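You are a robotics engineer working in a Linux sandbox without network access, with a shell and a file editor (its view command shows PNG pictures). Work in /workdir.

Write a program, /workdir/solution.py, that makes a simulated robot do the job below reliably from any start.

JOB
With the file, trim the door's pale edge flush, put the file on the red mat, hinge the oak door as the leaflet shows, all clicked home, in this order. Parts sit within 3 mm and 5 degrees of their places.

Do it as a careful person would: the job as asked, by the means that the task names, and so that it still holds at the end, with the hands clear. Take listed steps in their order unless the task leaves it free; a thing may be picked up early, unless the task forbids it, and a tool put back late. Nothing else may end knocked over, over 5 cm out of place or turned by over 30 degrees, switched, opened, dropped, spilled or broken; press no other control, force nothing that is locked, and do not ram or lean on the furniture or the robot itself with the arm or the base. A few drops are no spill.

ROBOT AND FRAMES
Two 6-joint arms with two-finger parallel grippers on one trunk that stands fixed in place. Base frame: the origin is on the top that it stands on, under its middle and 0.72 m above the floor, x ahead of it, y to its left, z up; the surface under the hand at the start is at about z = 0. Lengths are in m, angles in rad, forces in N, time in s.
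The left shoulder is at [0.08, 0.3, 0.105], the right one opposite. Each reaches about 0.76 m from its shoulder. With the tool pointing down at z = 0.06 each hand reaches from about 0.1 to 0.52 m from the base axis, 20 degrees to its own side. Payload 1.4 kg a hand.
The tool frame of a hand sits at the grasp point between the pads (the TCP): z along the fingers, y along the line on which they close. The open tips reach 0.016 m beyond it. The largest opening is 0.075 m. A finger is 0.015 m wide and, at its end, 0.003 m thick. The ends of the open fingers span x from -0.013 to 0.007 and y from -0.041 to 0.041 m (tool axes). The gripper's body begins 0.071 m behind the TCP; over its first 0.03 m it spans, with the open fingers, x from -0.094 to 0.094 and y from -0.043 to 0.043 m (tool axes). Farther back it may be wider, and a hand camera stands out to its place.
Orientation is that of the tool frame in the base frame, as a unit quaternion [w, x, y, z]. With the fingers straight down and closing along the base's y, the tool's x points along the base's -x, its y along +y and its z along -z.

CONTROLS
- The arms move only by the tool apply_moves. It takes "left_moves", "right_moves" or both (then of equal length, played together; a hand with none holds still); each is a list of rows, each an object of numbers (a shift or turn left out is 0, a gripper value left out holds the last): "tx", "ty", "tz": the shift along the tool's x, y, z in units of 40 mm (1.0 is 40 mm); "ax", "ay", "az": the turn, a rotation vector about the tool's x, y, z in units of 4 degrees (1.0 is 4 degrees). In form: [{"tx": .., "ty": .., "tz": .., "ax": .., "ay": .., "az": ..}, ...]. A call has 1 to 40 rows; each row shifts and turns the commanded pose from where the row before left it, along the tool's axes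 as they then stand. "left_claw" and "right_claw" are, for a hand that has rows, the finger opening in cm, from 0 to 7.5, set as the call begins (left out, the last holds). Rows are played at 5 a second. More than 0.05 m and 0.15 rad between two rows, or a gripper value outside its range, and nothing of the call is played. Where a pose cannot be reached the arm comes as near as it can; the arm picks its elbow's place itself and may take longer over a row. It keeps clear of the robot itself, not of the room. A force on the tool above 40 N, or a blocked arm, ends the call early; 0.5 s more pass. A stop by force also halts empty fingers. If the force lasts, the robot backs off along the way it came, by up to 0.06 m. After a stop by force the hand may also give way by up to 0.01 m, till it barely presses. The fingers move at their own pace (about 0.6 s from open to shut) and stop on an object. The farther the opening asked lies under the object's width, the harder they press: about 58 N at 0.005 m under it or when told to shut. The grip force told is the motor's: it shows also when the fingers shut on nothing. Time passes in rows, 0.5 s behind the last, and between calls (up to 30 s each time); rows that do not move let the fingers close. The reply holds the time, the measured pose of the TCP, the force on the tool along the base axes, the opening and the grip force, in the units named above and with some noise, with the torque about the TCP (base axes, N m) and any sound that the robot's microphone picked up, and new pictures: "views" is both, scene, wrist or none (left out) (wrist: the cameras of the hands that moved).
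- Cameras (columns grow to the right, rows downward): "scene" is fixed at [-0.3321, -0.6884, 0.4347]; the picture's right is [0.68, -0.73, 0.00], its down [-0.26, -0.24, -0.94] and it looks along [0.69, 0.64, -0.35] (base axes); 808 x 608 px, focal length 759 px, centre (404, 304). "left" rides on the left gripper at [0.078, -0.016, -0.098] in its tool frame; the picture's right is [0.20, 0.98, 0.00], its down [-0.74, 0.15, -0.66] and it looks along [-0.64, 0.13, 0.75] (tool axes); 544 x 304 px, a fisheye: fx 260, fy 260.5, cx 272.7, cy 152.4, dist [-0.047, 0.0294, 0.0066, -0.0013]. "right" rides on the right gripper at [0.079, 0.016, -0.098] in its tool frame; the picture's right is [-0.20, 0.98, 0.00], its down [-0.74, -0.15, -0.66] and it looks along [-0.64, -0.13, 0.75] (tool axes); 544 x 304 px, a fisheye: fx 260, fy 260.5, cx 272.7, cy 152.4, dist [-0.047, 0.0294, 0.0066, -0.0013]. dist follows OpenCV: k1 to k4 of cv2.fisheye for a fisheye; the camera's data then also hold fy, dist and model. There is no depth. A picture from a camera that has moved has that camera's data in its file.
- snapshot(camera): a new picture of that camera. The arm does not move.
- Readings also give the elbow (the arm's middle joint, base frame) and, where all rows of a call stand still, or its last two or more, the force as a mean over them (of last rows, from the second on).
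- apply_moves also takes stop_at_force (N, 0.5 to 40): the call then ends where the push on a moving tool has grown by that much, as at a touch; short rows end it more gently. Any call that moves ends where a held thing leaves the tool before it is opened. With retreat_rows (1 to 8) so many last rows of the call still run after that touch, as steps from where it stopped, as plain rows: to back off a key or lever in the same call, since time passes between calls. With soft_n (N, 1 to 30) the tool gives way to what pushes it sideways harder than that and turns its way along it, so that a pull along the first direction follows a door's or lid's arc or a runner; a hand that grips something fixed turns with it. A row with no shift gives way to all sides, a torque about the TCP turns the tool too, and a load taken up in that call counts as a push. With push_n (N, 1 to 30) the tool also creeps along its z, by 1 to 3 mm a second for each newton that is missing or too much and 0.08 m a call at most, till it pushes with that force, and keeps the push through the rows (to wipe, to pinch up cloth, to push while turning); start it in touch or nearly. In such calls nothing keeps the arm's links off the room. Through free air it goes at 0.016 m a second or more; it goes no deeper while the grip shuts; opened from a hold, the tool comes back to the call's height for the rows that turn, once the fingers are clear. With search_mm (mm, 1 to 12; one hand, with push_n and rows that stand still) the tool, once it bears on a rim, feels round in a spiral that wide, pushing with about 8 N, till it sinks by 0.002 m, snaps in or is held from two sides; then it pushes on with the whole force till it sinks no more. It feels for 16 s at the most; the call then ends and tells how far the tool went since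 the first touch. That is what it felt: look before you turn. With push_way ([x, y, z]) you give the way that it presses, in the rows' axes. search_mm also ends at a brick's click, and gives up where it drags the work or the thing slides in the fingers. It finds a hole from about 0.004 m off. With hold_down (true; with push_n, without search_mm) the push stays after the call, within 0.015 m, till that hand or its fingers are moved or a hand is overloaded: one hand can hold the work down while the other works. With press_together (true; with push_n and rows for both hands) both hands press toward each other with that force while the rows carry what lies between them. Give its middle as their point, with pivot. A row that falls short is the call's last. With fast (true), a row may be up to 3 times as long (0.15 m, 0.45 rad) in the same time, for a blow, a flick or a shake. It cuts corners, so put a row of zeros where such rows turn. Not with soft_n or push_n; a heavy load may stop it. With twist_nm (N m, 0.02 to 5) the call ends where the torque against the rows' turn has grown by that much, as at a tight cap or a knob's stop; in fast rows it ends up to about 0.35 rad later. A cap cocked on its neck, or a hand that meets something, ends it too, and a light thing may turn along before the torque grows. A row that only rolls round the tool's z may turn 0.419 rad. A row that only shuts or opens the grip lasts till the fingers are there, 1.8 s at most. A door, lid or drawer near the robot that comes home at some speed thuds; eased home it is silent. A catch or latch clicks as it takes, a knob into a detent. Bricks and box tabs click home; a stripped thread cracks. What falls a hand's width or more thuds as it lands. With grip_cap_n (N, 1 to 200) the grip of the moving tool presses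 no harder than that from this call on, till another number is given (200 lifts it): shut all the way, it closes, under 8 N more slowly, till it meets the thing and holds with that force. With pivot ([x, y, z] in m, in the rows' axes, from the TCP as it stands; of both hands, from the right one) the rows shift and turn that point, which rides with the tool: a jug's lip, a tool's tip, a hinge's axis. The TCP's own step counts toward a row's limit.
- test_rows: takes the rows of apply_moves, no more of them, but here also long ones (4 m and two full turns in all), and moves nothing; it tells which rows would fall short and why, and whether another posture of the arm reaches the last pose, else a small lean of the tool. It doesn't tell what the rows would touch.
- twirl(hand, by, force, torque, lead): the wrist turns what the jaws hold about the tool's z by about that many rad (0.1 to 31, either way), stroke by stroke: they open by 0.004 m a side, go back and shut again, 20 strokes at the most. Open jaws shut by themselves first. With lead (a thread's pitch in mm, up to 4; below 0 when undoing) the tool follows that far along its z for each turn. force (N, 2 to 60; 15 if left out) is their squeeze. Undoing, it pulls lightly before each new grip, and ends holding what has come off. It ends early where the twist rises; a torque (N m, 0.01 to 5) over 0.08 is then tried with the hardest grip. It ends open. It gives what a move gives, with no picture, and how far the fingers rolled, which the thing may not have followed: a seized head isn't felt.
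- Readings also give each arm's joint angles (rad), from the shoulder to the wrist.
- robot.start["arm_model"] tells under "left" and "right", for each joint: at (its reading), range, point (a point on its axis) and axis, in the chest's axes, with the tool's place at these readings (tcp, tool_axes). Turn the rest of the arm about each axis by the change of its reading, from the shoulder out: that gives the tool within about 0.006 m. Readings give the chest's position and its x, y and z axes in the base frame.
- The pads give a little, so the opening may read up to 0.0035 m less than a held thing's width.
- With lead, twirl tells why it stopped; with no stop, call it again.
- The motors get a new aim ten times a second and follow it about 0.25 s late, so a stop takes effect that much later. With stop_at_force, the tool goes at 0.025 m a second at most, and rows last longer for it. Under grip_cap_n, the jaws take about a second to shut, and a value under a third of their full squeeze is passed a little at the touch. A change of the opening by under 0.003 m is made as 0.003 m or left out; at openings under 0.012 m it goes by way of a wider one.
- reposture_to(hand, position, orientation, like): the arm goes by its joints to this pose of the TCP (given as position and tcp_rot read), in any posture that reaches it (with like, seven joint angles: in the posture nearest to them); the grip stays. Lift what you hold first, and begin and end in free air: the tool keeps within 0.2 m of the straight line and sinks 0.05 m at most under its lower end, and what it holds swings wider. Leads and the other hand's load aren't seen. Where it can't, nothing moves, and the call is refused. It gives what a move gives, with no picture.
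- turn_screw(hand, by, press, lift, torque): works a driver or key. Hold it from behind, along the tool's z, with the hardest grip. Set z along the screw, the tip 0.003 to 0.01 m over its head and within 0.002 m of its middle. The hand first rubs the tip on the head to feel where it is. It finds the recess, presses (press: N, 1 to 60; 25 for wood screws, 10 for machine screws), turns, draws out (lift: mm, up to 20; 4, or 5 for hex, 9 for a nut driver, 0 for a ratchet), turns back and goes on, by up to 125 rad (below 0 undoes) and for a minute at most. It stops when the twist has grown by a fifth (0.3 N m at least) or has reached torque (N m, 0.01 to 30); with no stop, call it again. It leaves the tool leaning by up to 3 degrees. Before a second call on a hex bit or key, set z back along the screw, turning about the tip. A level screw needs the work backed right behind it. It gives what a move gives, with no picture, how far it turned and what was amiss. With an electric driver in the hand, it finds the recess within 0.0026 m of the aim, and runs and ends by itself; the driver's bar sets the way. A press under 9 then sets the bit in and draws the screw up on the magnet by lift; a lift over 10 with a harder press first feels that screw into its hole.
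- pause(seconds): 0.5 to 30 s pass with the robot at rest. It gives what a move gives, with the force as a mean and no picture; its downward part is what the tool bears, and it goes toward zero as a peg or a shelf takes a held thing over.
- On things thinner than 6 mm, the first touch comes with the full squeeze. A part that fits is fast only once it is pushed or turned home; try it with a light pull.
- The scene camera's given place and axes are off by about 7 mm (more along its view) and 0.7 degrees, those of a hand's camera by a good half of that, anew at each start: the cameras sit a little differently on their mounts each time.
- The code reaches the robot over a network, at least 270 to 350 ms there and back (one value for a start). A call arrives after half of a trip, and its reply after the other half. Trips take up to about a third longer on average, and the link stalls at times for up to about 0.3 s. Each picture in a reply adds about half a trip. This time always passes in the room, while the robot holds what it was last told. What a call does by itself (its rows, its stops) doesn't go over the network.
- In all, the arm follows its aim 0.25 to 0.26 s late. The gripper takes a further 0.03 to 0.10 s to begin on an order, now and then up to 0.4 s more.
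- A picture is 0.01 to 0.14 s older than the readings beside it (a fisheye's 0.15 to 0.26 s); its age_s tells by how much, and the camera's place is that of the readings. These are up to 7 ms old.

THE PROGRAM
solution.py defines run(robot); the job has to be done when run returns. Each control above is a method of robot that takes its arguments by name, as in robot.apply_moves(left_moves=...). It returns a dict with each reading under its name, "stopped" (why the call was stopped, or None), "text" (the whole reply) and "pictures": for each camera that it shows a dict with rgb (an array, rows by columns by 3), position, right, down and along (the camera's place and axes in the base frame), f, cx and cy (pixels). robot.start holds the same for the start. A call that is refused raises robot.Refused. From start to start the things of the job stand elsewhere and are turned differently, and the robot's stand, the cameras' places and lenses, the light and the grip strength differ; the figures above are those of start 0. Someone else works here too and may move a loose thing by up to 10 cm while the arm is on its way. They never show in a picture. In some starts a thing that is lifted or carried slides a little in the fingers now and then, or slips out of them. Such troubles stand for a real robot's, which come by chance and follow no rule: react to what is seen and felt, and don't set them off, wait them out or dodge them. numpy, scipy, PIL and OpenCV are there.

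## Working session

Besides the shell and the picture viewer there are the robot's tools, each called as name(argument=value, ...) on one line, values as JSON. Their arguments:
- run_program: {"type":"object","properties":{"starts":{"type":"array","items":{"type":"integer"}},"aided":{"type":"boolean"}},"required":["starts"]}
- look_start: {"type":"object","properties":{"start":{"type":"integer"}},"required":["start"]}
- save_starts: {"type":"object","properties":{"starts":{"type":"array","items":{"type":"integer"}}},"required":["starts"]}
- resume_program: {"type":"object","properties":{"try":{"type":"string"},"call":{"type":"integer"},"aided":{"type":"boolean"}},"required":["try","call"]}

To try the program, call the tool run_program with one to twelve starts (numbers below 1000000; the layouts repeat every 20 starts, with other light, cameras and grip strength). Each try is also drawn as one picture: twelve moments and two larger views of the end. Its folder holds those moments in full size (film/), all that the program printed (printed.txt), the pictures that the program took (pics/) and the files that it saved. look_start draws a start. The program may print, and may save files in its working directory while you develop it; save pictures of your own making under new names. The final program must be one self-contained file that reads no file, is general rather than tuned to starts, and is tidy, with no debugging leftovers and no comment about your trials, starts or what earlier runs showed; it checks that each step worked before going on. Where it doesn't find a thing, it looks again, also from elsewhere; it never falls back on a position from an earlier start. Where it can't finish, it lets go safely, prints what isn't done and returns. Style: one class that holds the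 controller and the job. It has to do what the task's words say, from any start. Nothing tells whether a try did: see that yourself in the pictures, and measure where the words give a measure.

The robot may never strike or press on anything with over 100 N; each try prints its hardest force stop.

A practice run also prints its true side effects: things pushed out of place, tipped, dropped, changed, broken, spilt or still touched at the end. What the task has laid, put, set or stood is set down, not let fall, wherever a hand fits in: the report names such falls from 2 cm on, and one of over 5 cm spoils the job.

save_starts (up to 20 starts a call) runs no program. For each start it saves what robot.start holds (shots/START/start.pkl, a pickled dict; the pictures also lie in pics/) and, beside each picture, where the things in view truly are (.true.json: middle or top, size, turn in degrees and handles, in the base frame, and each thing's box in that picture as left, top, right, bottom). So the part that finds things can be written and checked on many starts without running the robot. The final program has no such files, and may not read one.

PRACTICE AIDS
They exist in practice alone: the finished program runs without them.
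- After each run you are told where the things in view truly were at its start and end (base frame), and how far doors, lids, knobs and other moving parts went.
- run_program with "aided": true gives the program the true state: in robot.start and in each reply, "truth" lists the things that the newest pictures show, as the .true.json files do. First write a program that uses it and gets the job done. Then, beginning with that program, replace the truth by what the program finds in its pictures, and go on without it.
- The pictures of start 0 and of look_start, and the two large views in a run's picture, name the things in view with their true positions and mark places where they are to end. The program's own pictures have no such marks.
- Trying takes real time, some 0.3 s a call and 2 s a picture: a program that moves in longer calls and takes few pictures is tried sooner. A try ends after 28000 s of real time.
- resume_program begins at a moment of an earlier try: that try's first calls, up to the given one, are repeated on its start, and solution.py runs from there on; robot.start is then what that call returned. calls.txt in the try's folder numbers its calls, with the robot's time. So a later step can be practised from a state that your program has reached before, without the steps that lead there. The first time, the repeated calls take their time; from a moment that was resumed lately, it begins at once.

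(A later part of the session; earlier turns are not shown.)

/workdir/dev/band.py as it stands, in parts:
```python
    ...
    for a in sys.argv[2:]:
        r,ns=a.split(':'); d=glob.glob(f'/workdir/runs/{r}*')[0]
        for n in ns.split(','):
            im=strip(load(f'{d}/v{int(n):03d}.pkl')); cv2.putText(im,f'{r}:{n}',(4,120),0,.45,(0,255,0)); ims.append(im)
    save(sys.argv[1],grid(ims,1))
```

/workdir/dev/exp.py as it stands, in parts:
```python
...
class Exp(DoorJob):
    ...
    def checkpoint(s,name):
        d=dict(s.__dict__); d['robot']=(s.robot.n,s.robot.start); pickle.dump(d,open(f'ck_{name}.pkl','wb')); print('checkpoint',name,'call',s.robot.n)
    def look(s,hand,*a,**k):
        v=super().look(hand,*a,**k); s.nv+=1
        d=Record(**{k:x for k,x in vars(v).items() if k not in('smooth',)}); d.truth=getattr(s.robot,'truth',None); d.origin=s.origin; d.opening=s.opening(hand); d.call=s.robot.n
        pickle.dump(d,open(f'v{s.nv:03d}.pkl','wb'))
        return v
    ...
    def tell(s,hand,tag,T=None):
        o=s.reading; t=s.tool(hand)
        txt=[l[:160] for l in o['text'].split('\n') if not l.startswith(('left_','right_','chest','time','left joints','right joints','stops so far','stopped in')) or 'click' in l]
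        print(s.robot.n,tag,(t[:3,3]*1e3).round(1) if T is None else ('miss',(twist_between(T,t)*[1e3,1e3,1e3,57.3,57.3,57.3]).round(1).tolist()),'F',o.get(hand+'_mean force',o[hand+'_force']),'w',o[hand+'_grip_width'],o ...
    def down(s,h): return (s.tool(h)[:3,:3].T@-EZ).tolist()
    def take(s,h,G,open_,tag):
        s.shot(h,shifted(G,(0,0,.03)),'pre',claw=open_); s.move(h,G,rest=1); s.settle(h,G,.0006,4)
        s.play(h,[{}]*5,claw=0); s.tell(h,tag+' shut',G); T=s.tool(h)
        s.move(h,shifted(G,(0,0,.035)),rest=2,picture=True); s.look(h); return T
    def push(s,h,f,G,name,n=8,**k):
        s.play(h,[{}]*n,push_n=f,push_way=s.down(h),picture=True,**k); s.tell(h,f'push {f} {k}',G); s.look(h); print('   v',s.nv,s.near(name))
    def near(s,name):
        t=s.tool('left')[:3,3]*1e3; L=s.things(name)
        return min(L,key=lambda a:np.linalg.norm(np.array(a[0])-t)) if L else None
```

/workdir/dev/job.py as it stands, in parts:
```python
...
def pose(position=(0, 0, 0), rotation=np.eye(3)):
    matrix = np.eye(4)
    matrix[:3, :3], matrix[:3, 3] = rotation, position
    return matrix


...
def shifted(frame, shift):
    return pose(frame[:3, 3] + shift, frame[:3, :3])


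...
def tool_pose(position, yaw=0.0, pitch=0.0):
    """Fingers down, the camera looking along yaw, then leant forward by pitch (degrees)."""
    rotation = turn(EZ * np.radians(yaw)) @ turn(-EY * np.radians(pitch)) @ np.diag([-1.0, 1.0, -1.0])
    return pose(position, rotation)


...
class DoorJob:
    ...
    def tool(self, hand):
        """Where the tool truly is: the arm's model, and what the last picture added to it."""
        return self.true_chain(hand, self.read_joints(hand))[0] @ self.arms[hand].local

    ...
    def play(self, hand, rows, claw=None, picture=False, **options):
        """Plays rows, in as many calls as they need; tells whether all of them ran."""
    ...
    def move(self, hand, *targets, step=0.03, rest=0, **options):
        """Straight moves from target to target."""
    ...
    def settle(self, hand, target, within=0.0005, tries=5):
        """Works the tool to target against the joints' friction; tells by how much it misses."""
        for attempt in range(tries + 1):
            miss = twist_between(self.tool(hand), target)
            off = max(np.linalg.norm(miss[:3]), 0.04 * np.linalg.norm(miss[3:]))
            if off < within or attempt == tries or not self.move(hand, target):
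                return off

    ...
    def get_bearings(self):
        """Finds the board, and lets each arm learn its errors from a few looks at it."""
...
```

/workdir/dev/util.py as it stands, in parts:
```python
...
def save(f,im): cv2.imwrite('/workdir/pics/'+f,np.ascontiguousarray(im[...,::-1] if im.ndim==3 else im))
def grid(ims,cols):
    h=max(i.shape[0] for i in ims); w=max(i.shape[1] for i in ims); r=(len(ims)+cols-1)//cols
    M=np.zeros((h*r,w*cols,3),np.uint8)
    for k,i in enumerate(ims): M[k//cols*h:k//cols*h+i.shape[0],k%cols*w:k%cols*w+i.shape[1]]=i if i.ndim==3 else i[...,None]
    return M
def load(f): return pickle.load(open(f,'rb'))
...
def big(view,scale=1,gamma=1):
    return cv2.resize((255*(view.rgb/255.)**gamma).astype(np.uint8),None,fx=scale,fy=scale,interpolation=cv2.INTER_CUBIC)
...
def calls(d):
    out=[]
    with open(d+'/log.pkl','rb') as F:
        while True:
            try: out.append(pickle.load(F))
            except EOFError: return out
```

run_program(starts=[26,46], aided=true)

```text
start 26: the program ran to its end; ended at 180 s after 78 calls; force stops 0; side effects: none; picture: runs/014_start26/film.png
truly, at the start (base frame, m): file middle [0.369, -0.275, 0.028], turned 30.0 degrees; small oak door middle [0.319, 0.03, 0.041], turned -90.0 degrees; red mat top [0.369, -0.275, 0.021], turned -90.0 degrees; cup hinge middle [0.275, 0.265, 0.023], turned -90.0 degrees; cup hinge middle [0.275, 0.365, 0.023], turned -90.0 degrees; expanding pin middle [0.369, 0.24, 0.017], turned -90.0 degrees; expanding pin middle [0.369, 0.285, 0.017], turned -90.0 degrees; arm cover middle [0.444, 0.265, 0.019], turned -90.0 degrees; expanding pin middle [0.369, 0.33, 0.017], turned -90.0 degrees; expanding pin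 middle [0.369, 0.375, 0.017], turned -90.0 degrees; arm cover middle [0.444, 0.315, 0.019], turned -90.0 degrees; press leaflet middle [0.644, 0.255, 0.133], turned -90.0 degrees; hinge leaflet middle [0.644, -0.195, 0.133], turned -90.0 degrees; door job board middle [0.369, 0.03, 0.021], turned -90.0 degrees
truly, at the end (base frame, m): file middle [0.369, -0.275, 0.028], turned 30.0 degrees; small oak door middle [0.319, 0.03, 0.041], turned -90.0 degrees; red mat top [0.369, -0.275, 0.021], turned -90.0 degrees; cup hinge middle [0.42, 0.118, 0.046], turned -84.0 degrees; cup hinge middle [0.275, 0.365, 0.023], turned -90.0 degrees; expanding pin middle [0.357, 0.132, 0.061], turned -59.0 degrees; expanding pin middle [0.369, 0.285, 0.017], turned -90.0 degrees; arm cover middle [0.489, 0.089, 0.025], turned -156.0 degrees; expanding pin middle [0.369, 0.33, 0.017], turned -90.0 degrees; expanding pin middle [0.369, 0.375, 0.017], turned -90.0 degrees; arm cover middle [0.444, 0.315, 0.019], turned -90.0 degrees; door job board middle [0.369, 0.03, 0.021], turned -90.0 degrees; press leaflet middle [0.644, 0.255, 0.133], turned -90.0 degrees; hinge leaflet middle [0.644, -0.195, 0.133], turned -90.0 degrees; white spirit bottle middle [0.81, 0.01, 0.122], turned 70.0 degrees; lid middle [0.81, 0.01, 0.236], turned 70.0 degrees
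1.1, 13.1, 0.1, -0.2, -0.0]) F [1.49, -0.31, 3.67] w 0.0113 51.6 
   v 21 ([18, 110, 64], -90.0, 1)
46 push 6 {} ('miss', [-0.4, 1.1, 13.1, -0.0, -0.5, -0.1]) F [1.85, -0.44, 6.03] w 0.0113 51.3 
   v 22 ([18, 110, 64], -90.0, 1)
47 push 10 {} ('miss', [-1.0, 1.1, 12.6, -0.2, -0.9, -0.0]) F [1.82, -0.05, 9.23] w 0.0113 50.5 
   v 23 ([18, 110, 64], -90.0, 2)
48 push 15 {} ('miss', [-1.3, 0.9, 12.5, -0.8, -2.0, -0.1]) F [1.41, 0.34, 13.71] w 0.0113 50.7 
   v 24 ([18, 109, 64], -90.0, 3)
49 push 22 {} ('miss', [-2.4, 0.9, 12.1, -1.3, -3.0, -0.1]) F [0.36, 1.29, 20.01] w 0.0113 51.4 
   v 25 ([17, 109, 64], -90.0, 4)
50 push 30 {} ('miss', [-4.4, 1.5, 8.5, -1.9, -3.2, 0.0]) F [-0.72, 2.39, 27.07] w 0.0113 50.4 
   v 26 ([17, 109, 64], -90.0, 5)
51 ease ('miss', [-1.9, -0.7, 12.5, -1.1, -1.2, -0.1]) F [-1.7, 1.59, 11.02] w 0.0113 50.9 
52 ease ('miss', [-1.7, -0.9, 12.9, -0.9, -0.9, -0.1]) F [-1.62, 1.37, 2.83] w 0.0113 50.8 
53 open ('miss', [-0.7, -1.7, 9.9, -0.7, -0.8, -0.2]) F [-0.77, 0.49, 0.77] w 0.0223 0.1 
54 up ('miss', [-0.4, -1.9, 35.1, -0.5, -0.4, -0.2]) F [-1.09, 0.44, -0.39] w 0.0223 0.0 
   end v 27 ([-12, 102, 61], -59.0, 180)
checkpoint pin call 54
view 28 pre 0.89 [ 0.5 -1.   0.2]
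61 cover shut ('miss', [-0.5, 1.0, -0.3, -0.3, -0.1, 0.0]) F [1.63, -0.58, 2.25] w 0.016 51.3 
([73, 237, 44], -90.0, 1)
68 over ('miss', [1.1, -0.8, 4.4, -0.1, 0.3, 0.1]) F [2.1, 0.4, 1.7] w 0.016 50.9 
   v 31 ([68, 85, 77], -90.0, 1)
70 push 3 {} ('miss', [0.4, -1.4, 3.0, 0.1, -0.2, -0.1]) F [2.06, -0.44, 3.27] w 0.016 50.9 
   v 32 ([68, 85, 77], -90.0, 1)
71 push 6 {} ('miss', [2.5, -0.5, -5.3, -0.2, -1.0, 0.0]) F [2.82, -0.27, 4.77] w 0.016 51.4 
   v 33 ([72, 87, 68], -90.0, 2)
72 push 10 {} ('miss', [5.1, 1.8, -7.1, -0.8, -2.4, 0.2]) F [3.31, -0.1, 8.49] w 0.016 51.0 
   v 34 ([74, 88, 67], -90.0, 3)
73 push 15 {} ('miss', [5.4, 1.6, -8.0, -1.4, -3.7, 0.2]) F [3.09, 0.22, 13.25] w 0.016 50.6 
   v 35 ([74, 88, 66], -90.0, 2)
74 push 22 {} ('miss', [9.0, 1.6, -22.8, -2.1, -5.4, 0.5]) F [2.94, 1.2, 17.52] w 0.016 51.0 
   v 36 ([77, 88, 56], -90.0, 22)
75 ease ('miss', [10.3, 2.1, -22.2, -1.0, -3.1, 0.5]) F [-0.31, 1.85, 7.4] w 0.016 51.5 
76 ease ('miss', [9.9, 2.4, -21.9, -0.9, -2.9, 0.5]) F [-0.4, 1.58, 2.57] w 0.016 50.8 
77 open ('miss', [6.4, 2.1, -24.7, -0.5, -2.0, 0.2]) F [-0.47, 0.28, 0.63] w 0.035 0.1 
78 up ('miss', [3.7, 3.2, -1.6, 0.1, -0.4, 0.2]) F [-1.03, 0.7, -0.3] w 0.035 0.2 
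   end v 37 ([120, 59, 25], -156.0, 180)
checkpoint cover call 78

start 46: the program ran to its end; ended at 208 s after 81 calls; force stops 0; side effects: none; picture: runs/014_start46/film.png
truly, at the start (base frame, m): file middle [0.369, -0.275, 0.028], turned 30.0 degrees; small oak door middle [0.319, 0.03, 0.041], turned -90.0 degrees; red mat top [0.369, -0.275, 0.021], turned -90.0 degrees; cup hinge middle [0.275, 0.265, 0.023], turned -90.0 degrees; cup hinge middle [0.275, 0.365, 0.023], turned -90.0 degrees; expanding pin middle [0.369, 0.24, 0.017], turned -90.0 degrees; expanding pin middle [0.369, 0.285, 0.017], turned -90.0 degrees; arm cover middle [0.444, 0.265, 0.019], turned -90.0 degrees; expanding pin middle [0.369, 0.33, 0.017], turned -90.0 degrees; expanding pin middle [0.369, 0.375, 0.017], turned -90.0 degrees; arm cover middle [0.444, 0.315, 0.019], turned -90.0 degrees; press leaflet middle [0.644, 0.255, 0.133], turned -90.0 degrees; hinge leaflet middle [0.644, -0.195, 0.133], turned -90.0 degrees; door job board middle [0.369, 0.03, 0.021], turned -90.0 degrees
truly, at the end (base frame, m): file middle [0.369, -0.275, 0.028], turned 30.0 degrees; small oak door middle [0.318, 0.029, 0.041], turned -90.0 degrees; red mat top [0.369, -0.275, 0.021], turned -90.0 degrees; cup hinge middle [0.42, 0.118, 0.047], turned -84.0 degrees; cup hinge middle [0.275, 0.365, 0.023], turned -90.0 degrees; expanding pin middle [0.386, 0.134, 0.067], turned -71.0 degrees; expanding pin middle [0.369, 0.285, 0.017], turned -90.0 degrees; arm cover middle [0.517, 0.135, 0.025], turned -31.0 degrees; expanding pin middle [0.369, 0.33, 0.017], turned -90.0 degrees; expanding pin middle [0.369, 0.375, 0.017], turned -90.0 degrees; arm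 cover middle [0.444, 0.315, 0.019], turned -90.0 degrees; door job board middle [0.369, 0.03, 0.021], turned -90.0 degrees; press leaflet middle [0.644, 0.255, 0.133], turned -90.0 degrees; hinge leaflet middle [0.644, -0.195, 0.133], turned -90.0 degrees; white spirit bottle middle [0.81, 0.01, 0.122], turned 70.0 degrees
8, 109, 60], -90.0, 1)
50 push 6 {} ('miss', [0.3, -0.3, 8.9, 1.4, 0.2, 0.4]) F [-0.77, 2.78, 5.95] w 0.0109 51.2 
   v 21 ([18, 109, 60], -90.0, 1)
51 push 10 {} ('miss', [0.2, -0.3, 6.4, 1.5, 0.0, 0.5]) F [-1.27, 2.86, 9.73] w 0.0109 51.0 
   v 22 ([18, 109, 58], -90.0, 1)
52 push 15 {} ('miss', [0.1, -0.6, 4.5, 1.4, -0.4, 0.4]) F [-2.64, 2.99, 14.39] w 0.0109 51.0 
   v 23 ([18, 109, 56], -90.0, 1)
53 push 22 {} ('miss', [-0.2, -0.3, 3.3, 1.4, -1.5, 0.4]) F [-5.34, 4.19, 20.54] w 0.0109 50.9 
   v 24 ([18, 108, 55], -90.0, 2)
54 push 30 {} ('miss', [0.6, -2.3, -1.7, 1.4, -2.4, 0.3]) F [-8.98, 6.21, 28.26] w 0.0109 50.9 
   v 25 ([18, 108, 55], -90.0, 2)
55 ease ('miss', [0.1, -2.0, 3.8, 1.6, -0.3, 0.3]) F [-3.88, 4.15, 9.8] w 0.0109 50.9 
56 ease ('miss', [0.2, -2.1, 4.1, 1.6, -0.1, 0.4]) F [-1.31, 3.32, 2.29] w 0.0109 51.1 
57 open ('miss', [0.1, -1.2, 5.5, 2.0, 0.2, 0.4]) F [-0.82, 2.66, 2.71] w 0.0217 0.1 
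58 up ('miss', [-3.2, -7.2, 26.0, 0.5, 2.1, -0.2]) F [-0.7, 0.77, -0.39] w 0.022 0.0 
   end v 26 ([18, 108, 55], -90.0, 1)
checkpoint pin call 58
view 27 pre 0.8 [ 0.4 -0.2  0.1]
63 cover shut ('miss', [0.2, -0.3, -0.4, 0.0, -0.3, -0.2]) F [-0.12, 0.11, 1.11] w 0.0158 50.5 
([72, 236, 44], -90.0, 2)
70 over ('miss', [-0.2, -0.2, 6.8, -0.1, 0.2, -0.3]) F [-0.1, -0.4, 0.1] w 0.0158 51.1 
   v 30 ([68, 83, 79], -91.0, 0)
72 push 3 {'search_mm': 4} ('miss', [-0.3, -1.9, 3.7, -2.5, -5.2, 0.3]) F [0.33, 0.21, 3.4] w 0.0158 51.5  the left tool went since the first touch: [-0.0004, -0.0003, 0.0001]
   v 31 ([70, 82, 78], -90.0, 6)
73 push 6 {} ('miss', [0.2, -1.7, 3.7, -2.6, -5.5, 0.2]) F [1.08, -0.53, 5.5] w 0.0158 50.9 
   v 32 ([71, 82, 78], -90.0, 6)
74 push 10 {} ('miss', [0.4, -2.1, 3.5, -3.0, -6.4, 0.0]) F [-0.2, 0.15, 9.64] w 0.0158 51.1 
   v 33 ([71, 82, 78], -91.0, 7)
75 push 15 {} ('miss', [1.1, -1.6, 2.6, -3.6, -7.8, 0.0]) F [-2.32, 0.88, 13.62] w 0.0158 50.7 
   v 34 ([72, 82, 78], -91.0, 9)
76 push 22 {} ('miss', [20.6, -6.6, -25.7, -5.0, -12.7, 0.7]) F [-2.73, 1.69, 15.81] w 0.0158 50.9 
   v 35 ([94, 78, 50], -90.0, 9)
77 ease ('miss', [18.8, -6.1, -26.7, -4.3, -10.8, 0.7]) F [2.62, -0.56, 4.65] w 0.0158 50.9 
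78 ease ('miss', [16.0, -4.5, -25.5, -3.6, -9.5, 0.8]) F [3.28, -0.44, 2.83] w 0.0158 50.7 
79 open ('miss', [-6.0, 5.5, -40.0, -1.0, -3.9, 0.4]) F [0.75, 0.07, 1.96] w 0.0347 0.1 
80 up ('miss', [-13.7, 8.5, -23.2, 0.2, -0.9, 0.1]) F [0.2, 0.02, -0.72] w 0.0347 0.8 
   end v 36 ([148, 105, 25], -31.0, 180)
checkpoint cover call 80
```

```bash
cd /workdir; for s in 26 46; do cut -c1-250 runs/014_start$s/printed.txt | head -36; echo; done
```

```text
checkpoint cal call 11
view 9 pre 0.85 [0.3 0.1 0.7]
14 hinge shut ('miss', [-0.3, -0.5, 0.1, -0.0, -0.1, 0.1]) F [0.41, 0.26, 1.99] w 0.0155 50.9 
([-96, 236, 51], -90.0, 1)
21 over ('miss', [-1.0, 0.4, 11.5, -0.1, 0.5, 0.3]) F [-1.0, 0.8, -1.0] w 0.0155 50.8 
   v 12 ([52, 84, 67], -90.0, 0)
23 push 3 {} ('miss', [-0.6, -1.4, -0.2, -0.1, -0.2, 0.1]) F [1.36, -0.32, 1.64] w 0.0155 51.3 
   v 13 ([53, 85, 56], -90.0, 0)
24 push 15 {} ('miss', [-0.7, -0.8, -2.0, -0.8, -1.8, 0.1]) F [2.3, -0.45, 11.03] w 0.0155 51.0 
   v 14 ([53, 85, 55], -90.0, 0)
25 push 30 {} ('miss', [-1.4, -0.4, -5.3, -2.0, -3.9, 0.1]) F [0.61, 1.32, 23.32] w 0.0155 51.1 
   v 15 ([53, 85, 55], -90.0, 3)
26 ease ('miss', [0.5, -1.5, -2.6, -1.1, -1.3, 0.2]) F [-2.44, 2.68, 10.17] w 0.0155 51.4 
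27 ease ('miss', [0.6, -1.5, -2.0, -0.9, -0.9, 0.1]) F [-2.62, 1.68, 2.58] w 0.0155 50.9 
28 open ('miss', [0.9, -0.3, -1.0, -0.8, -1.0, 0.2]) F [0.23, 0.06, 0.33] w 0.0295 0.1 
29 up ('miss', [1.9, -1.5, 21.0, -0.6, -0.3, 0.2]) F [-1.48, 0.67, -0.01] w 0.0295 0.0 
   end v 16 ([53, 85, 56], -90.0, 0)
checkpoint hinge call 29
view 17 pre 0.79 [ 0.2 -0.8 -0.1]
36 pin shut ('miss', [-0.7, -0.8, -0.5, -0.1, 0.2, 0.1]) F [-0.69, -0.28, -0.18] w 0.0113 50.6 
([0, 210, 46], -90.0, 2)
43 over ('miss', [0.0, 0.4, 13.7, -0.0, -0.2, -0.1]) F [2.1, -0.3, 3.0] w 0.0113 51.1 
   v 20 ([18, 110, 64], -90.0, 1)
45 push 3 {} ('miss', [-0.0, 1.1, 13.1, 0.1, -0.2, -0.0]) F [1.49, -0.31, 3.67] w 0.0113 51.6 
   v 21 ([18, 110, 64], -90.0, 1)
46 push 6 {} ('miss', [-0.4, 1.1, 13.1, -0.0, -0.5, -0.1]) F [1.85, -0.44, 6.03] w 0.0113 51.3 
   v 22 ([18, 110, 64], -90.0, 1)
47 push 10 {} ('miss', [-1.0, 1.1, 12.6, -0.2, -0.9, -0.0]) F [1.82, -0.05, 9.23] w 0.0113 50.5 
   v 23 ([18, 110, 64], -90.0, 2)
48 push 15 {} ('miss', [-1.3, 0.9, 12.5, -0.8, -2.0, -0.1]) F [1.41, 0.34, 13.71] w 0.0113 50.7 
   v 24 ([18, 109, 64], -90.0, 3)
49 push 22 {} ('miss', [-2.4, 0.9, 12.1, -1.3, -3.0, -0.1]) F [0.36, 1.29, 20.01] w 0.0113 51.4 
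   v 25 ([17, 109, 64], -90.0, 4)
50 push 30 {} ('miss', [-4.4, 1.5, 8.5, -1.9, -3.2, 0.0]) F [-0.72, 2.39, 27.07] w 0.0113 50.4 
   v 26 ([17, 109, 64], -90.0, 5)
51 ease ('miss', [-1.9, -0.7, 12.5, -1.1, -1.2, -0.1]) F [-1.7, 1.59, 11.02] w 0.0113 50.9 

checkpoint cal call 11
view 9 pre 0.87 [0.1 0.  0.2]
18 hinge shut ('miss', [-0.1, 0.1, -1.1, 0.2, -0.1, -0.0]) F [-0.47, -0.07, 0.0] w 0.0155 51.1 
([-98, 236, 54], -90.0, 2)
25 over ('miss', [0.3, 0.3, 12.4, 0.1, 0.1, 0.0]) F [-1.3, 0.0, 0.3] w 0.0155 51.5 
   v 12 ([53, 85, 68], -90.0, 0)
27 push 3 {} ('miss', [1.5, -1.8, 10.4, -0.2, -0.5, -0.1]) F [-0.64, 0.14, 2.72] w 0.0155 51.2 
   v 13 ([56, 84, 67], -90.0, 1)
28 push 10 {} ('miss', [1.9, -1.9, 10.1, -0.7, -1.3, -0.0]) F [-1.6, 0.45, 8.58] w 0.0155 51.4 
   v 14 ([56, 83, 67], -90.0, 1)
29 ease ('miss', [2.4, -1.6, 11.1, -0.6, -1.3, -0.1]) F [-1.63, 0.55, 2.68] w 0.0155 50.8 
30 ease ('miss', [2.6, -1.6, 11.1, -0.6, -1.3, -0.1]) F [-1.43, 0.76, 1.44] w 0.0155 50.9 
31 open ('miss', [2.2, -2.0, 8.8, -0.4, -1.0, -0.2]) F [-0.7, 0.37, 1.12] w 0.0304 0.0 
32 up ('miss', [2.3, -2.1, 33.8, -0.1, -0.5, -0.2]) F [-0.76, 0.44, -0.7] w 0.0304 0.1 
   end v 15 ([52, 85, 47], -88.0, 36)
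checkpoint hinge call 32
view 16 pre 0.74 [-0.2 -0.2  0.1]
40 pin shut ('miss', [0.0, -0.9, -0.1, -0.1, -0.0, -0.0]) F [-0.8, 0.28, 0.11] w 0.0115 50.5 
([-1, 211, 44], -90.0, 2)
47 over ('miss', [0.7, 0.5, 14.2, 0.1, -0.1, 0.1]) F [-0.3, 0.6, 2.6] w 0.0112 50.6 
   v 19 ([20, 110, 65], -90.0, 1)
49 push 3 {'search_mm': 4} ('miss', [-0.0, -0.9, 9.5, 1.1, 0.3, 0.4]) F [0.15, 1.54, 3.79] w 0.0109 50.9  the left tool went since the first touch: [-0.0013, -0.0019, -0.005]
   v 20 ([18, 109, 60], -90.0, 1)
50 push 6 {} ('miss', [0.3, -0.3, 8.9, 1.4, 0.2, 0.4]) F [-0.77, 2.78, 5.95] w 0.0109 51.2 
   v 21 ([18, 109, 60], -90.0, 1)
51 push 10 {} ('miss', [0.2, -0.3, 6.4, 1.5, 0.0, 0.5]) F [-1.27, 2.86, 9.73] w 0.0109 51.0 
   v 22 ([18, 109, 58], -90.0, 1)
52 push 15 {} ('miss', [0.1, -0.6, 4.5, 1.4, -0.4, 0.4]) F [-2.64, 2.99, 14.39] w 0.0109 51.0 
   v 23 ([18, 109, 56], -90.0, 1)
53 push 22 {} ('miss', [-0.2, -0.3, 3.3, 1.4, -1.5, 0.4]) F [-5.34, 4.19, 20.54] w 0.0109 50.9 
   v 24 ([18, 108, 55], -90.0, 2)
54 push 30 {} ('miss', [0.6, -2.3, -1.7, 1.4, -2.4, 0.3]) F [-8.98, 6.21, 28.26] w 0.0109 50.9 
   v 25 ([18, 108, 55], -90.0, 2)
55 ease ('miss', [0.1, -2.0, 3.8, 1.6, -0.3, 0.3]) F [-3.88, 4.15, 9.8] w 0.0109 50.9 
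56 ease ('miss', [0.2, -2.1, 4.1, 1.6, -0.1, 0.4]) F [-1.31, 3.32, 2.29] w 0.0109 51.1 
57 open ('miss', [0.1, -1.2, 5.5, 2.0, 0.2, 0.4]) F [-0.82, 2.66, 2.71] w 0.0217 0.1 
```

```bash
cd /workdir/dev; cat > cv.py <<'E'
"""cv.py out cols zoom r0 r1 c0 c1 run:n,n : crops of views"""
import sys,glob; from util import *
out,cols,z,r0,r1,c0,c1=sys.argv[1],*map(int,sys.argv[2:8]); ims=[]
for a in sys.argv[8:]:
    r,ns=a.split(':'); d=glob.glob(f'/workdir/runs/{r}*')[0]
    for n in ns.split(','):
        im=big(load(f'{d}/v{int(n):03d}.pkl'),z,.75)[z*r0:z*r1,z*c0:z*c1][::-1,::-1].copy(); cv2.putText(im,f'{r}:{n}',(4,14),0,.5,(0,255,0)); ims.append(im)
save(out,grid(ims,cols))
E
python3 cv.py a.png 4 4 65 165 225 340 014_start26:18,19,20,26,29,30,31,32 014_start46:17,18,20,25; python3 - <<'E'
from util import *
L=calls('../runs/014_start46'); 
for n,name,k,o in L:
    if n in (49,72): print(o['text'][-900:]); print(o.keys())
E
```

```text
815, 0.133, 0.0801]
left_tcp_rot: [0.215, -0.012, 0.977, -0.009]
left_force: [-0.3, 3.4, 3.5]
left_mean force: [0.15, 1.54, 3.79]
left_ft_torque: [0.05, -0.01, -0.01]
left_grip_width: 0.0109
left_gripper_force: 50.9
left_joint angles: [0.511, 0.148, 0.0, 1.855, 0.749, 1.768, 0.497]
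left_elbow: [0.111, 0.2709, 0.366]
right_position: [0.2545, -0.4197, 0.1773]
right_tcp_rot: [0.033, 0.193, 0.98, 0.02]
right_force: [0.2, 0.1, -0.5]
right_mean force: [0.15, -0.08, -0.05]
right_ft_torque: [0.01, 0.04, 0.02]
right_grip_width: 0.075
right_gripper_force: 0.0
right_joint angles: [-0.564, -0.024, 0.0, 1.634, 1.485, 1.508, -0.173]
right_elbow: [0.0711, -0.3069, 0.369]
left joints allow a turn about the tool's z of: [2.618, -1.571]
the left tool went since the first touch: [-0.0013, -0.0019, -0.005]
chest position: [0.0, -0.0001, 0.1049]
chest axes: [[1.0, 0.0, 0.0], [0.0, 1.0, 0.0], [0.0, 0.0, 1.0]]
dict_keys(['stopped', 'text', 'time', 'left_position', 'left_tcp_rot', 'left_force', 'left_mean force', 'left_ft_torque', 'left_grip_width', 'left_gripper_force', 'left_joint angles', 'left_elbow', 'right_position', 'right_tcp_rot', 'right_force', 'right_mean force', 'right_ft_torque', 'right_grip_width', 'right_gripper_force', 'right_joint angles', 'right_elbow', "left joints allow a turn about the tool's z of", 'the left tool went since the first touch', 'chest position', 'chest axes', 'truth'])
 0.1104, 0.0963]
left_tcp_rot: [0.267, -0.017, 0.963, -0.037]
left_force: [1.7, -1.4, 3.4]
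left_mean force: [0.33, 0.21, 3.4]
left_ft_torque: [-0.02, -0.03, 0.01]
left_grip_width: 0.0158
left_gripper_force: 51.5
left_joint angles: [0.499, 0.244, 0.0, 1.709, 0.675, 1.763, 0.483]
left_elbow: [0.134, 0.2602, 0.361]
right_position: [0.2543, -0.4195, 0.1777]
right_tcp_rot: [0.034, 0.193, 0.98, 0.021]
right_force: [0.3, 0.3, 0.1]
right_mean force: [0.1, 0.01, 0.02]
right_ft_torque: [0.0, 0.01, -0.05]
right_grip_width: 0.075
right_gripper_force: 0.1
right_joint angles: [-0.564, -0.026, 0.0, 1.634, 1.487, 1.508, -0.173]
right_elbow: [0.0711, -0.3069, 0.369]
left joints allow a turn about the tool's z of: [2.618, -1.571]
the left tool went since the first touch: [-0.0004, -0.0003, 0.0001]
chest position: [0.0, -0.0001, 0.1049]
chest axes: [[1.0, 0.0, 0.0001], [0.0, 1.0, 0.0], [-0.0001, 0.0, 1.0]]
dict_keys(['stopped', 'text', 'time', 'left_position', 'left_tcp_rot', 'left_force', 'left_mean force', 'left_ft_torque', 'left_grip_width', 'left_gripper_force', 'left_joint angles', 'left_elbow', 'right_position', 'right_tcp_rot', 'right_force', 'right_mean force', 'right_ft_torque', 'right_grip_width', 'right_gripper_force', 'right_joint angles', 'right_elbow', "left joints allow a turn about the tool's z of", 'the left tool went since the first touch', 'chest position', 'chest axes', 'truth'])
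```

View /workdir/pics/a.png

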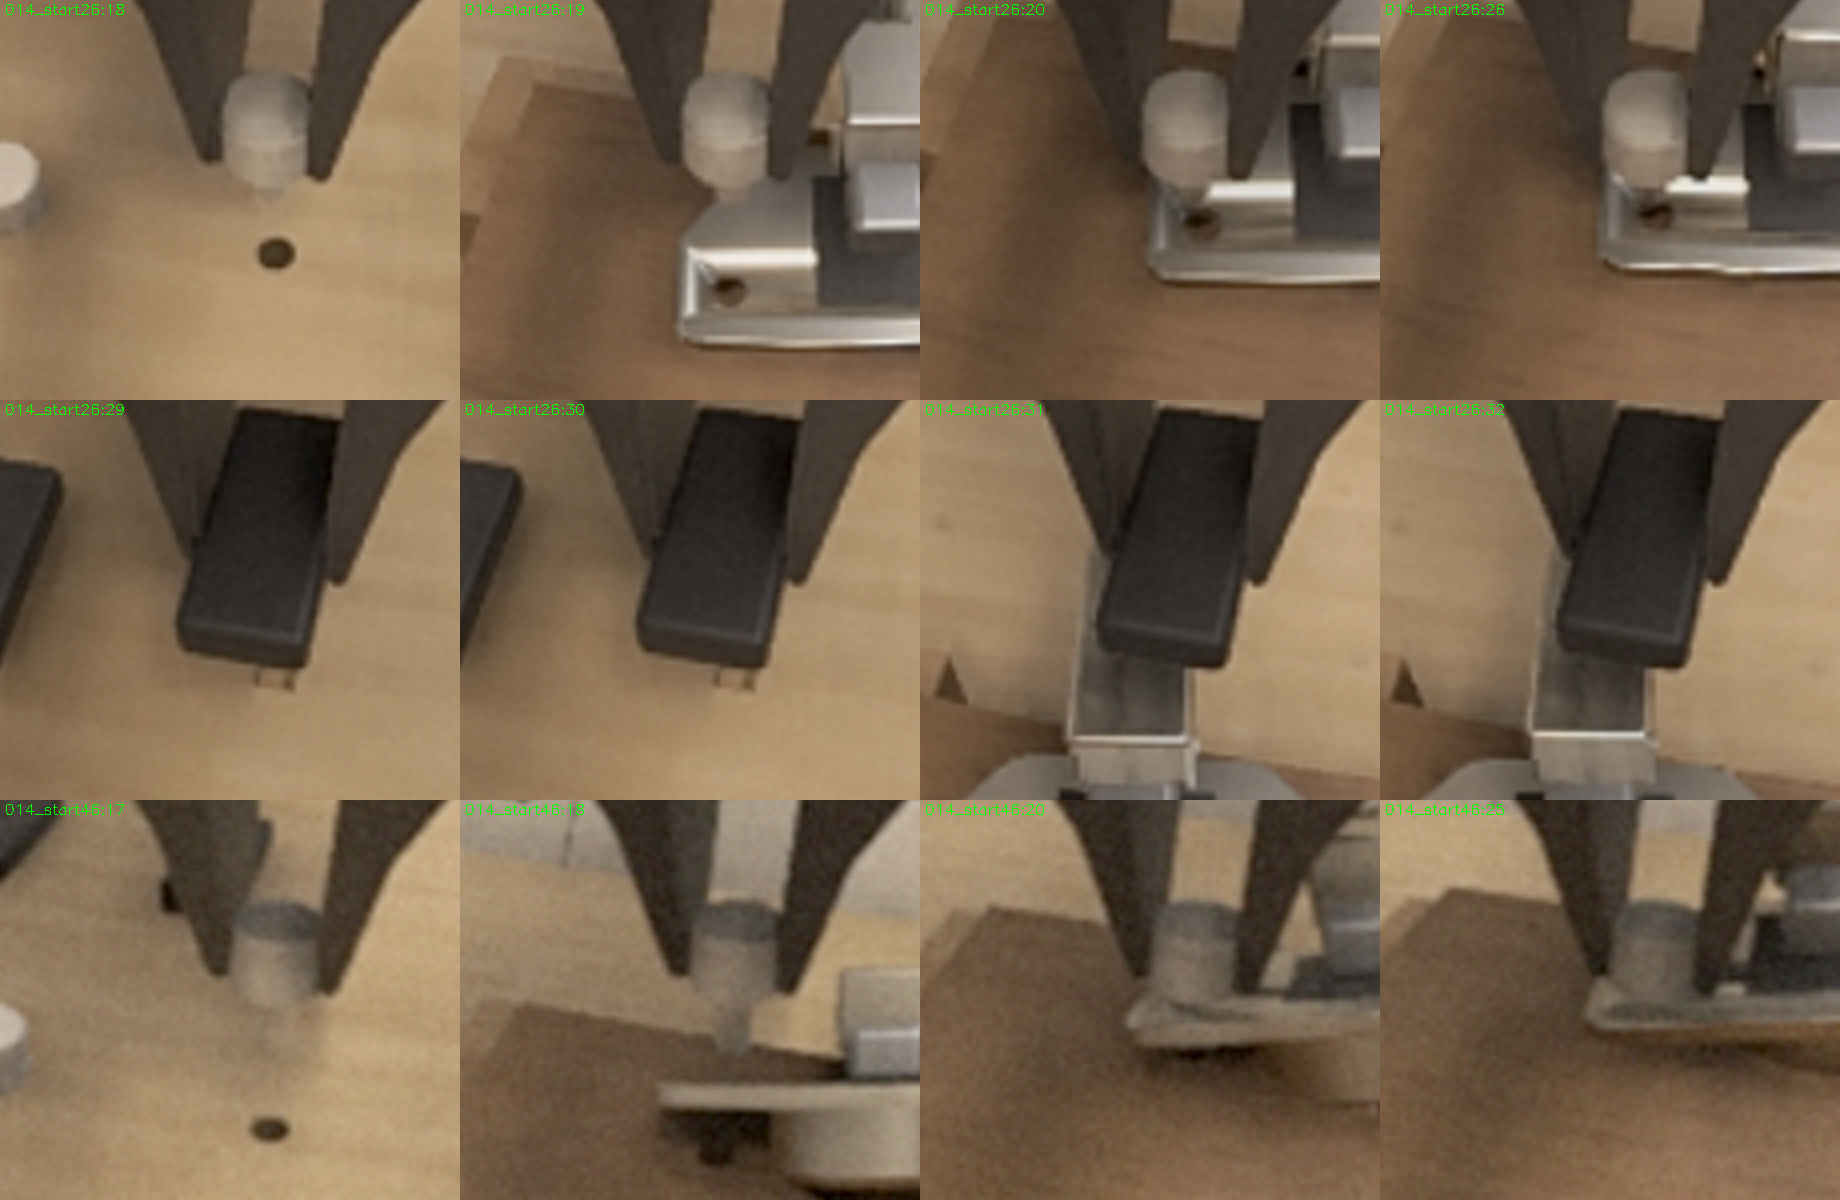

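```bash
cd /workdir; cat >> dev/exp.py <<'E'
    def ease(s,h):
        for k in range(3):
            s.play(h,[{}]*10,push_n=1,push_way=s.down(h))
            if s.reading[h+'_mean force'][2]<3.5: break
E
cat > solution.py <<'E'
import sys; sys.path.insert(0,'/workdir/dev')
from exp import *
def run(robot):
    j=Exp(robot); j.get_bearings(); j.checkpoint('cal')
    h='left'; pitch={26:0,46:25,66:12}[j.num]; rng=np.random.default_rng(j.num)
    def do(name,src,dst,grip,open_,high,forces,trials):
        G=tool_pose(np.add(src,grip),0,pitch)@pose(-TIP)
        T=j.take(h,G,open_,name)
        D=shifted(T,np.subtract(dst,src))
        j.move(h,shifted(T,(0,0,.07)),shifted(D,(0,0,.04)),shifted(D,(0,0,high+.006)),rest=2,picture=True); j.look(h)
        for k in range(trials):
            off=rng.normal(size=2)*.0008*(k>0)
            j.settle(h,shifted(D,(*off,high+.002)),.0007,3); j.play(h,[{}],picture=True); j.look(h); j.tell(h,f'over {j.near(name)}',D)
            t0=j.reading['time']; j.play(h,[{}]*5,push_n=4,push_way=j.down(h),search_mm=3,picture=True); j.look(h); j.tell(h,f'  search {j.reading["time"]-t0:.0f}s v{j.nv} {j.near(name)}',D)
            if j.tool(h)[2,3]<D[2,3]+high-.002 and (k>=trials-2 or name=='hinge'): break
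            if k<trials-1: j.ease(h); j.move(h,shifted(j.tool(h),(0,0,high+.002)))
        else: return False
        for f in forces:
            j.push(h,f,D,name,10)
            if 'click' in j.reading['text']: print(j.reading['text'][-400:]); break
        j.ease(h)
        j.play(h,[{}]*3,claw=open_); j.move(h,shifted(j.tool(h),(0,0,.03)),rest=2,picture=True); j.look(h); print('   end v',j.nv,j.near(name))
        j.checkpoint(name); j.move(h,shifted(D,(0,0,.06))); return True
    if do('hinge',(-.12,.235,.018),(CUP_X,CUP_Y,.05),(.011,0,.01),.03,.011,(6,),3):
      if do('pin',(0,.21,.018),(HOLE_X,CUP_Y+HOLE_Y,.053),(-.004,0,.002),.022,.012,(8,14,20,28),6):
        do('cover',(.075,.235,.018),(CUP_X+.04,CUP_Y,.072),(-.004,0,.002),.035,.006,(8,14,20),4)
E
```

```text
(no output)
```

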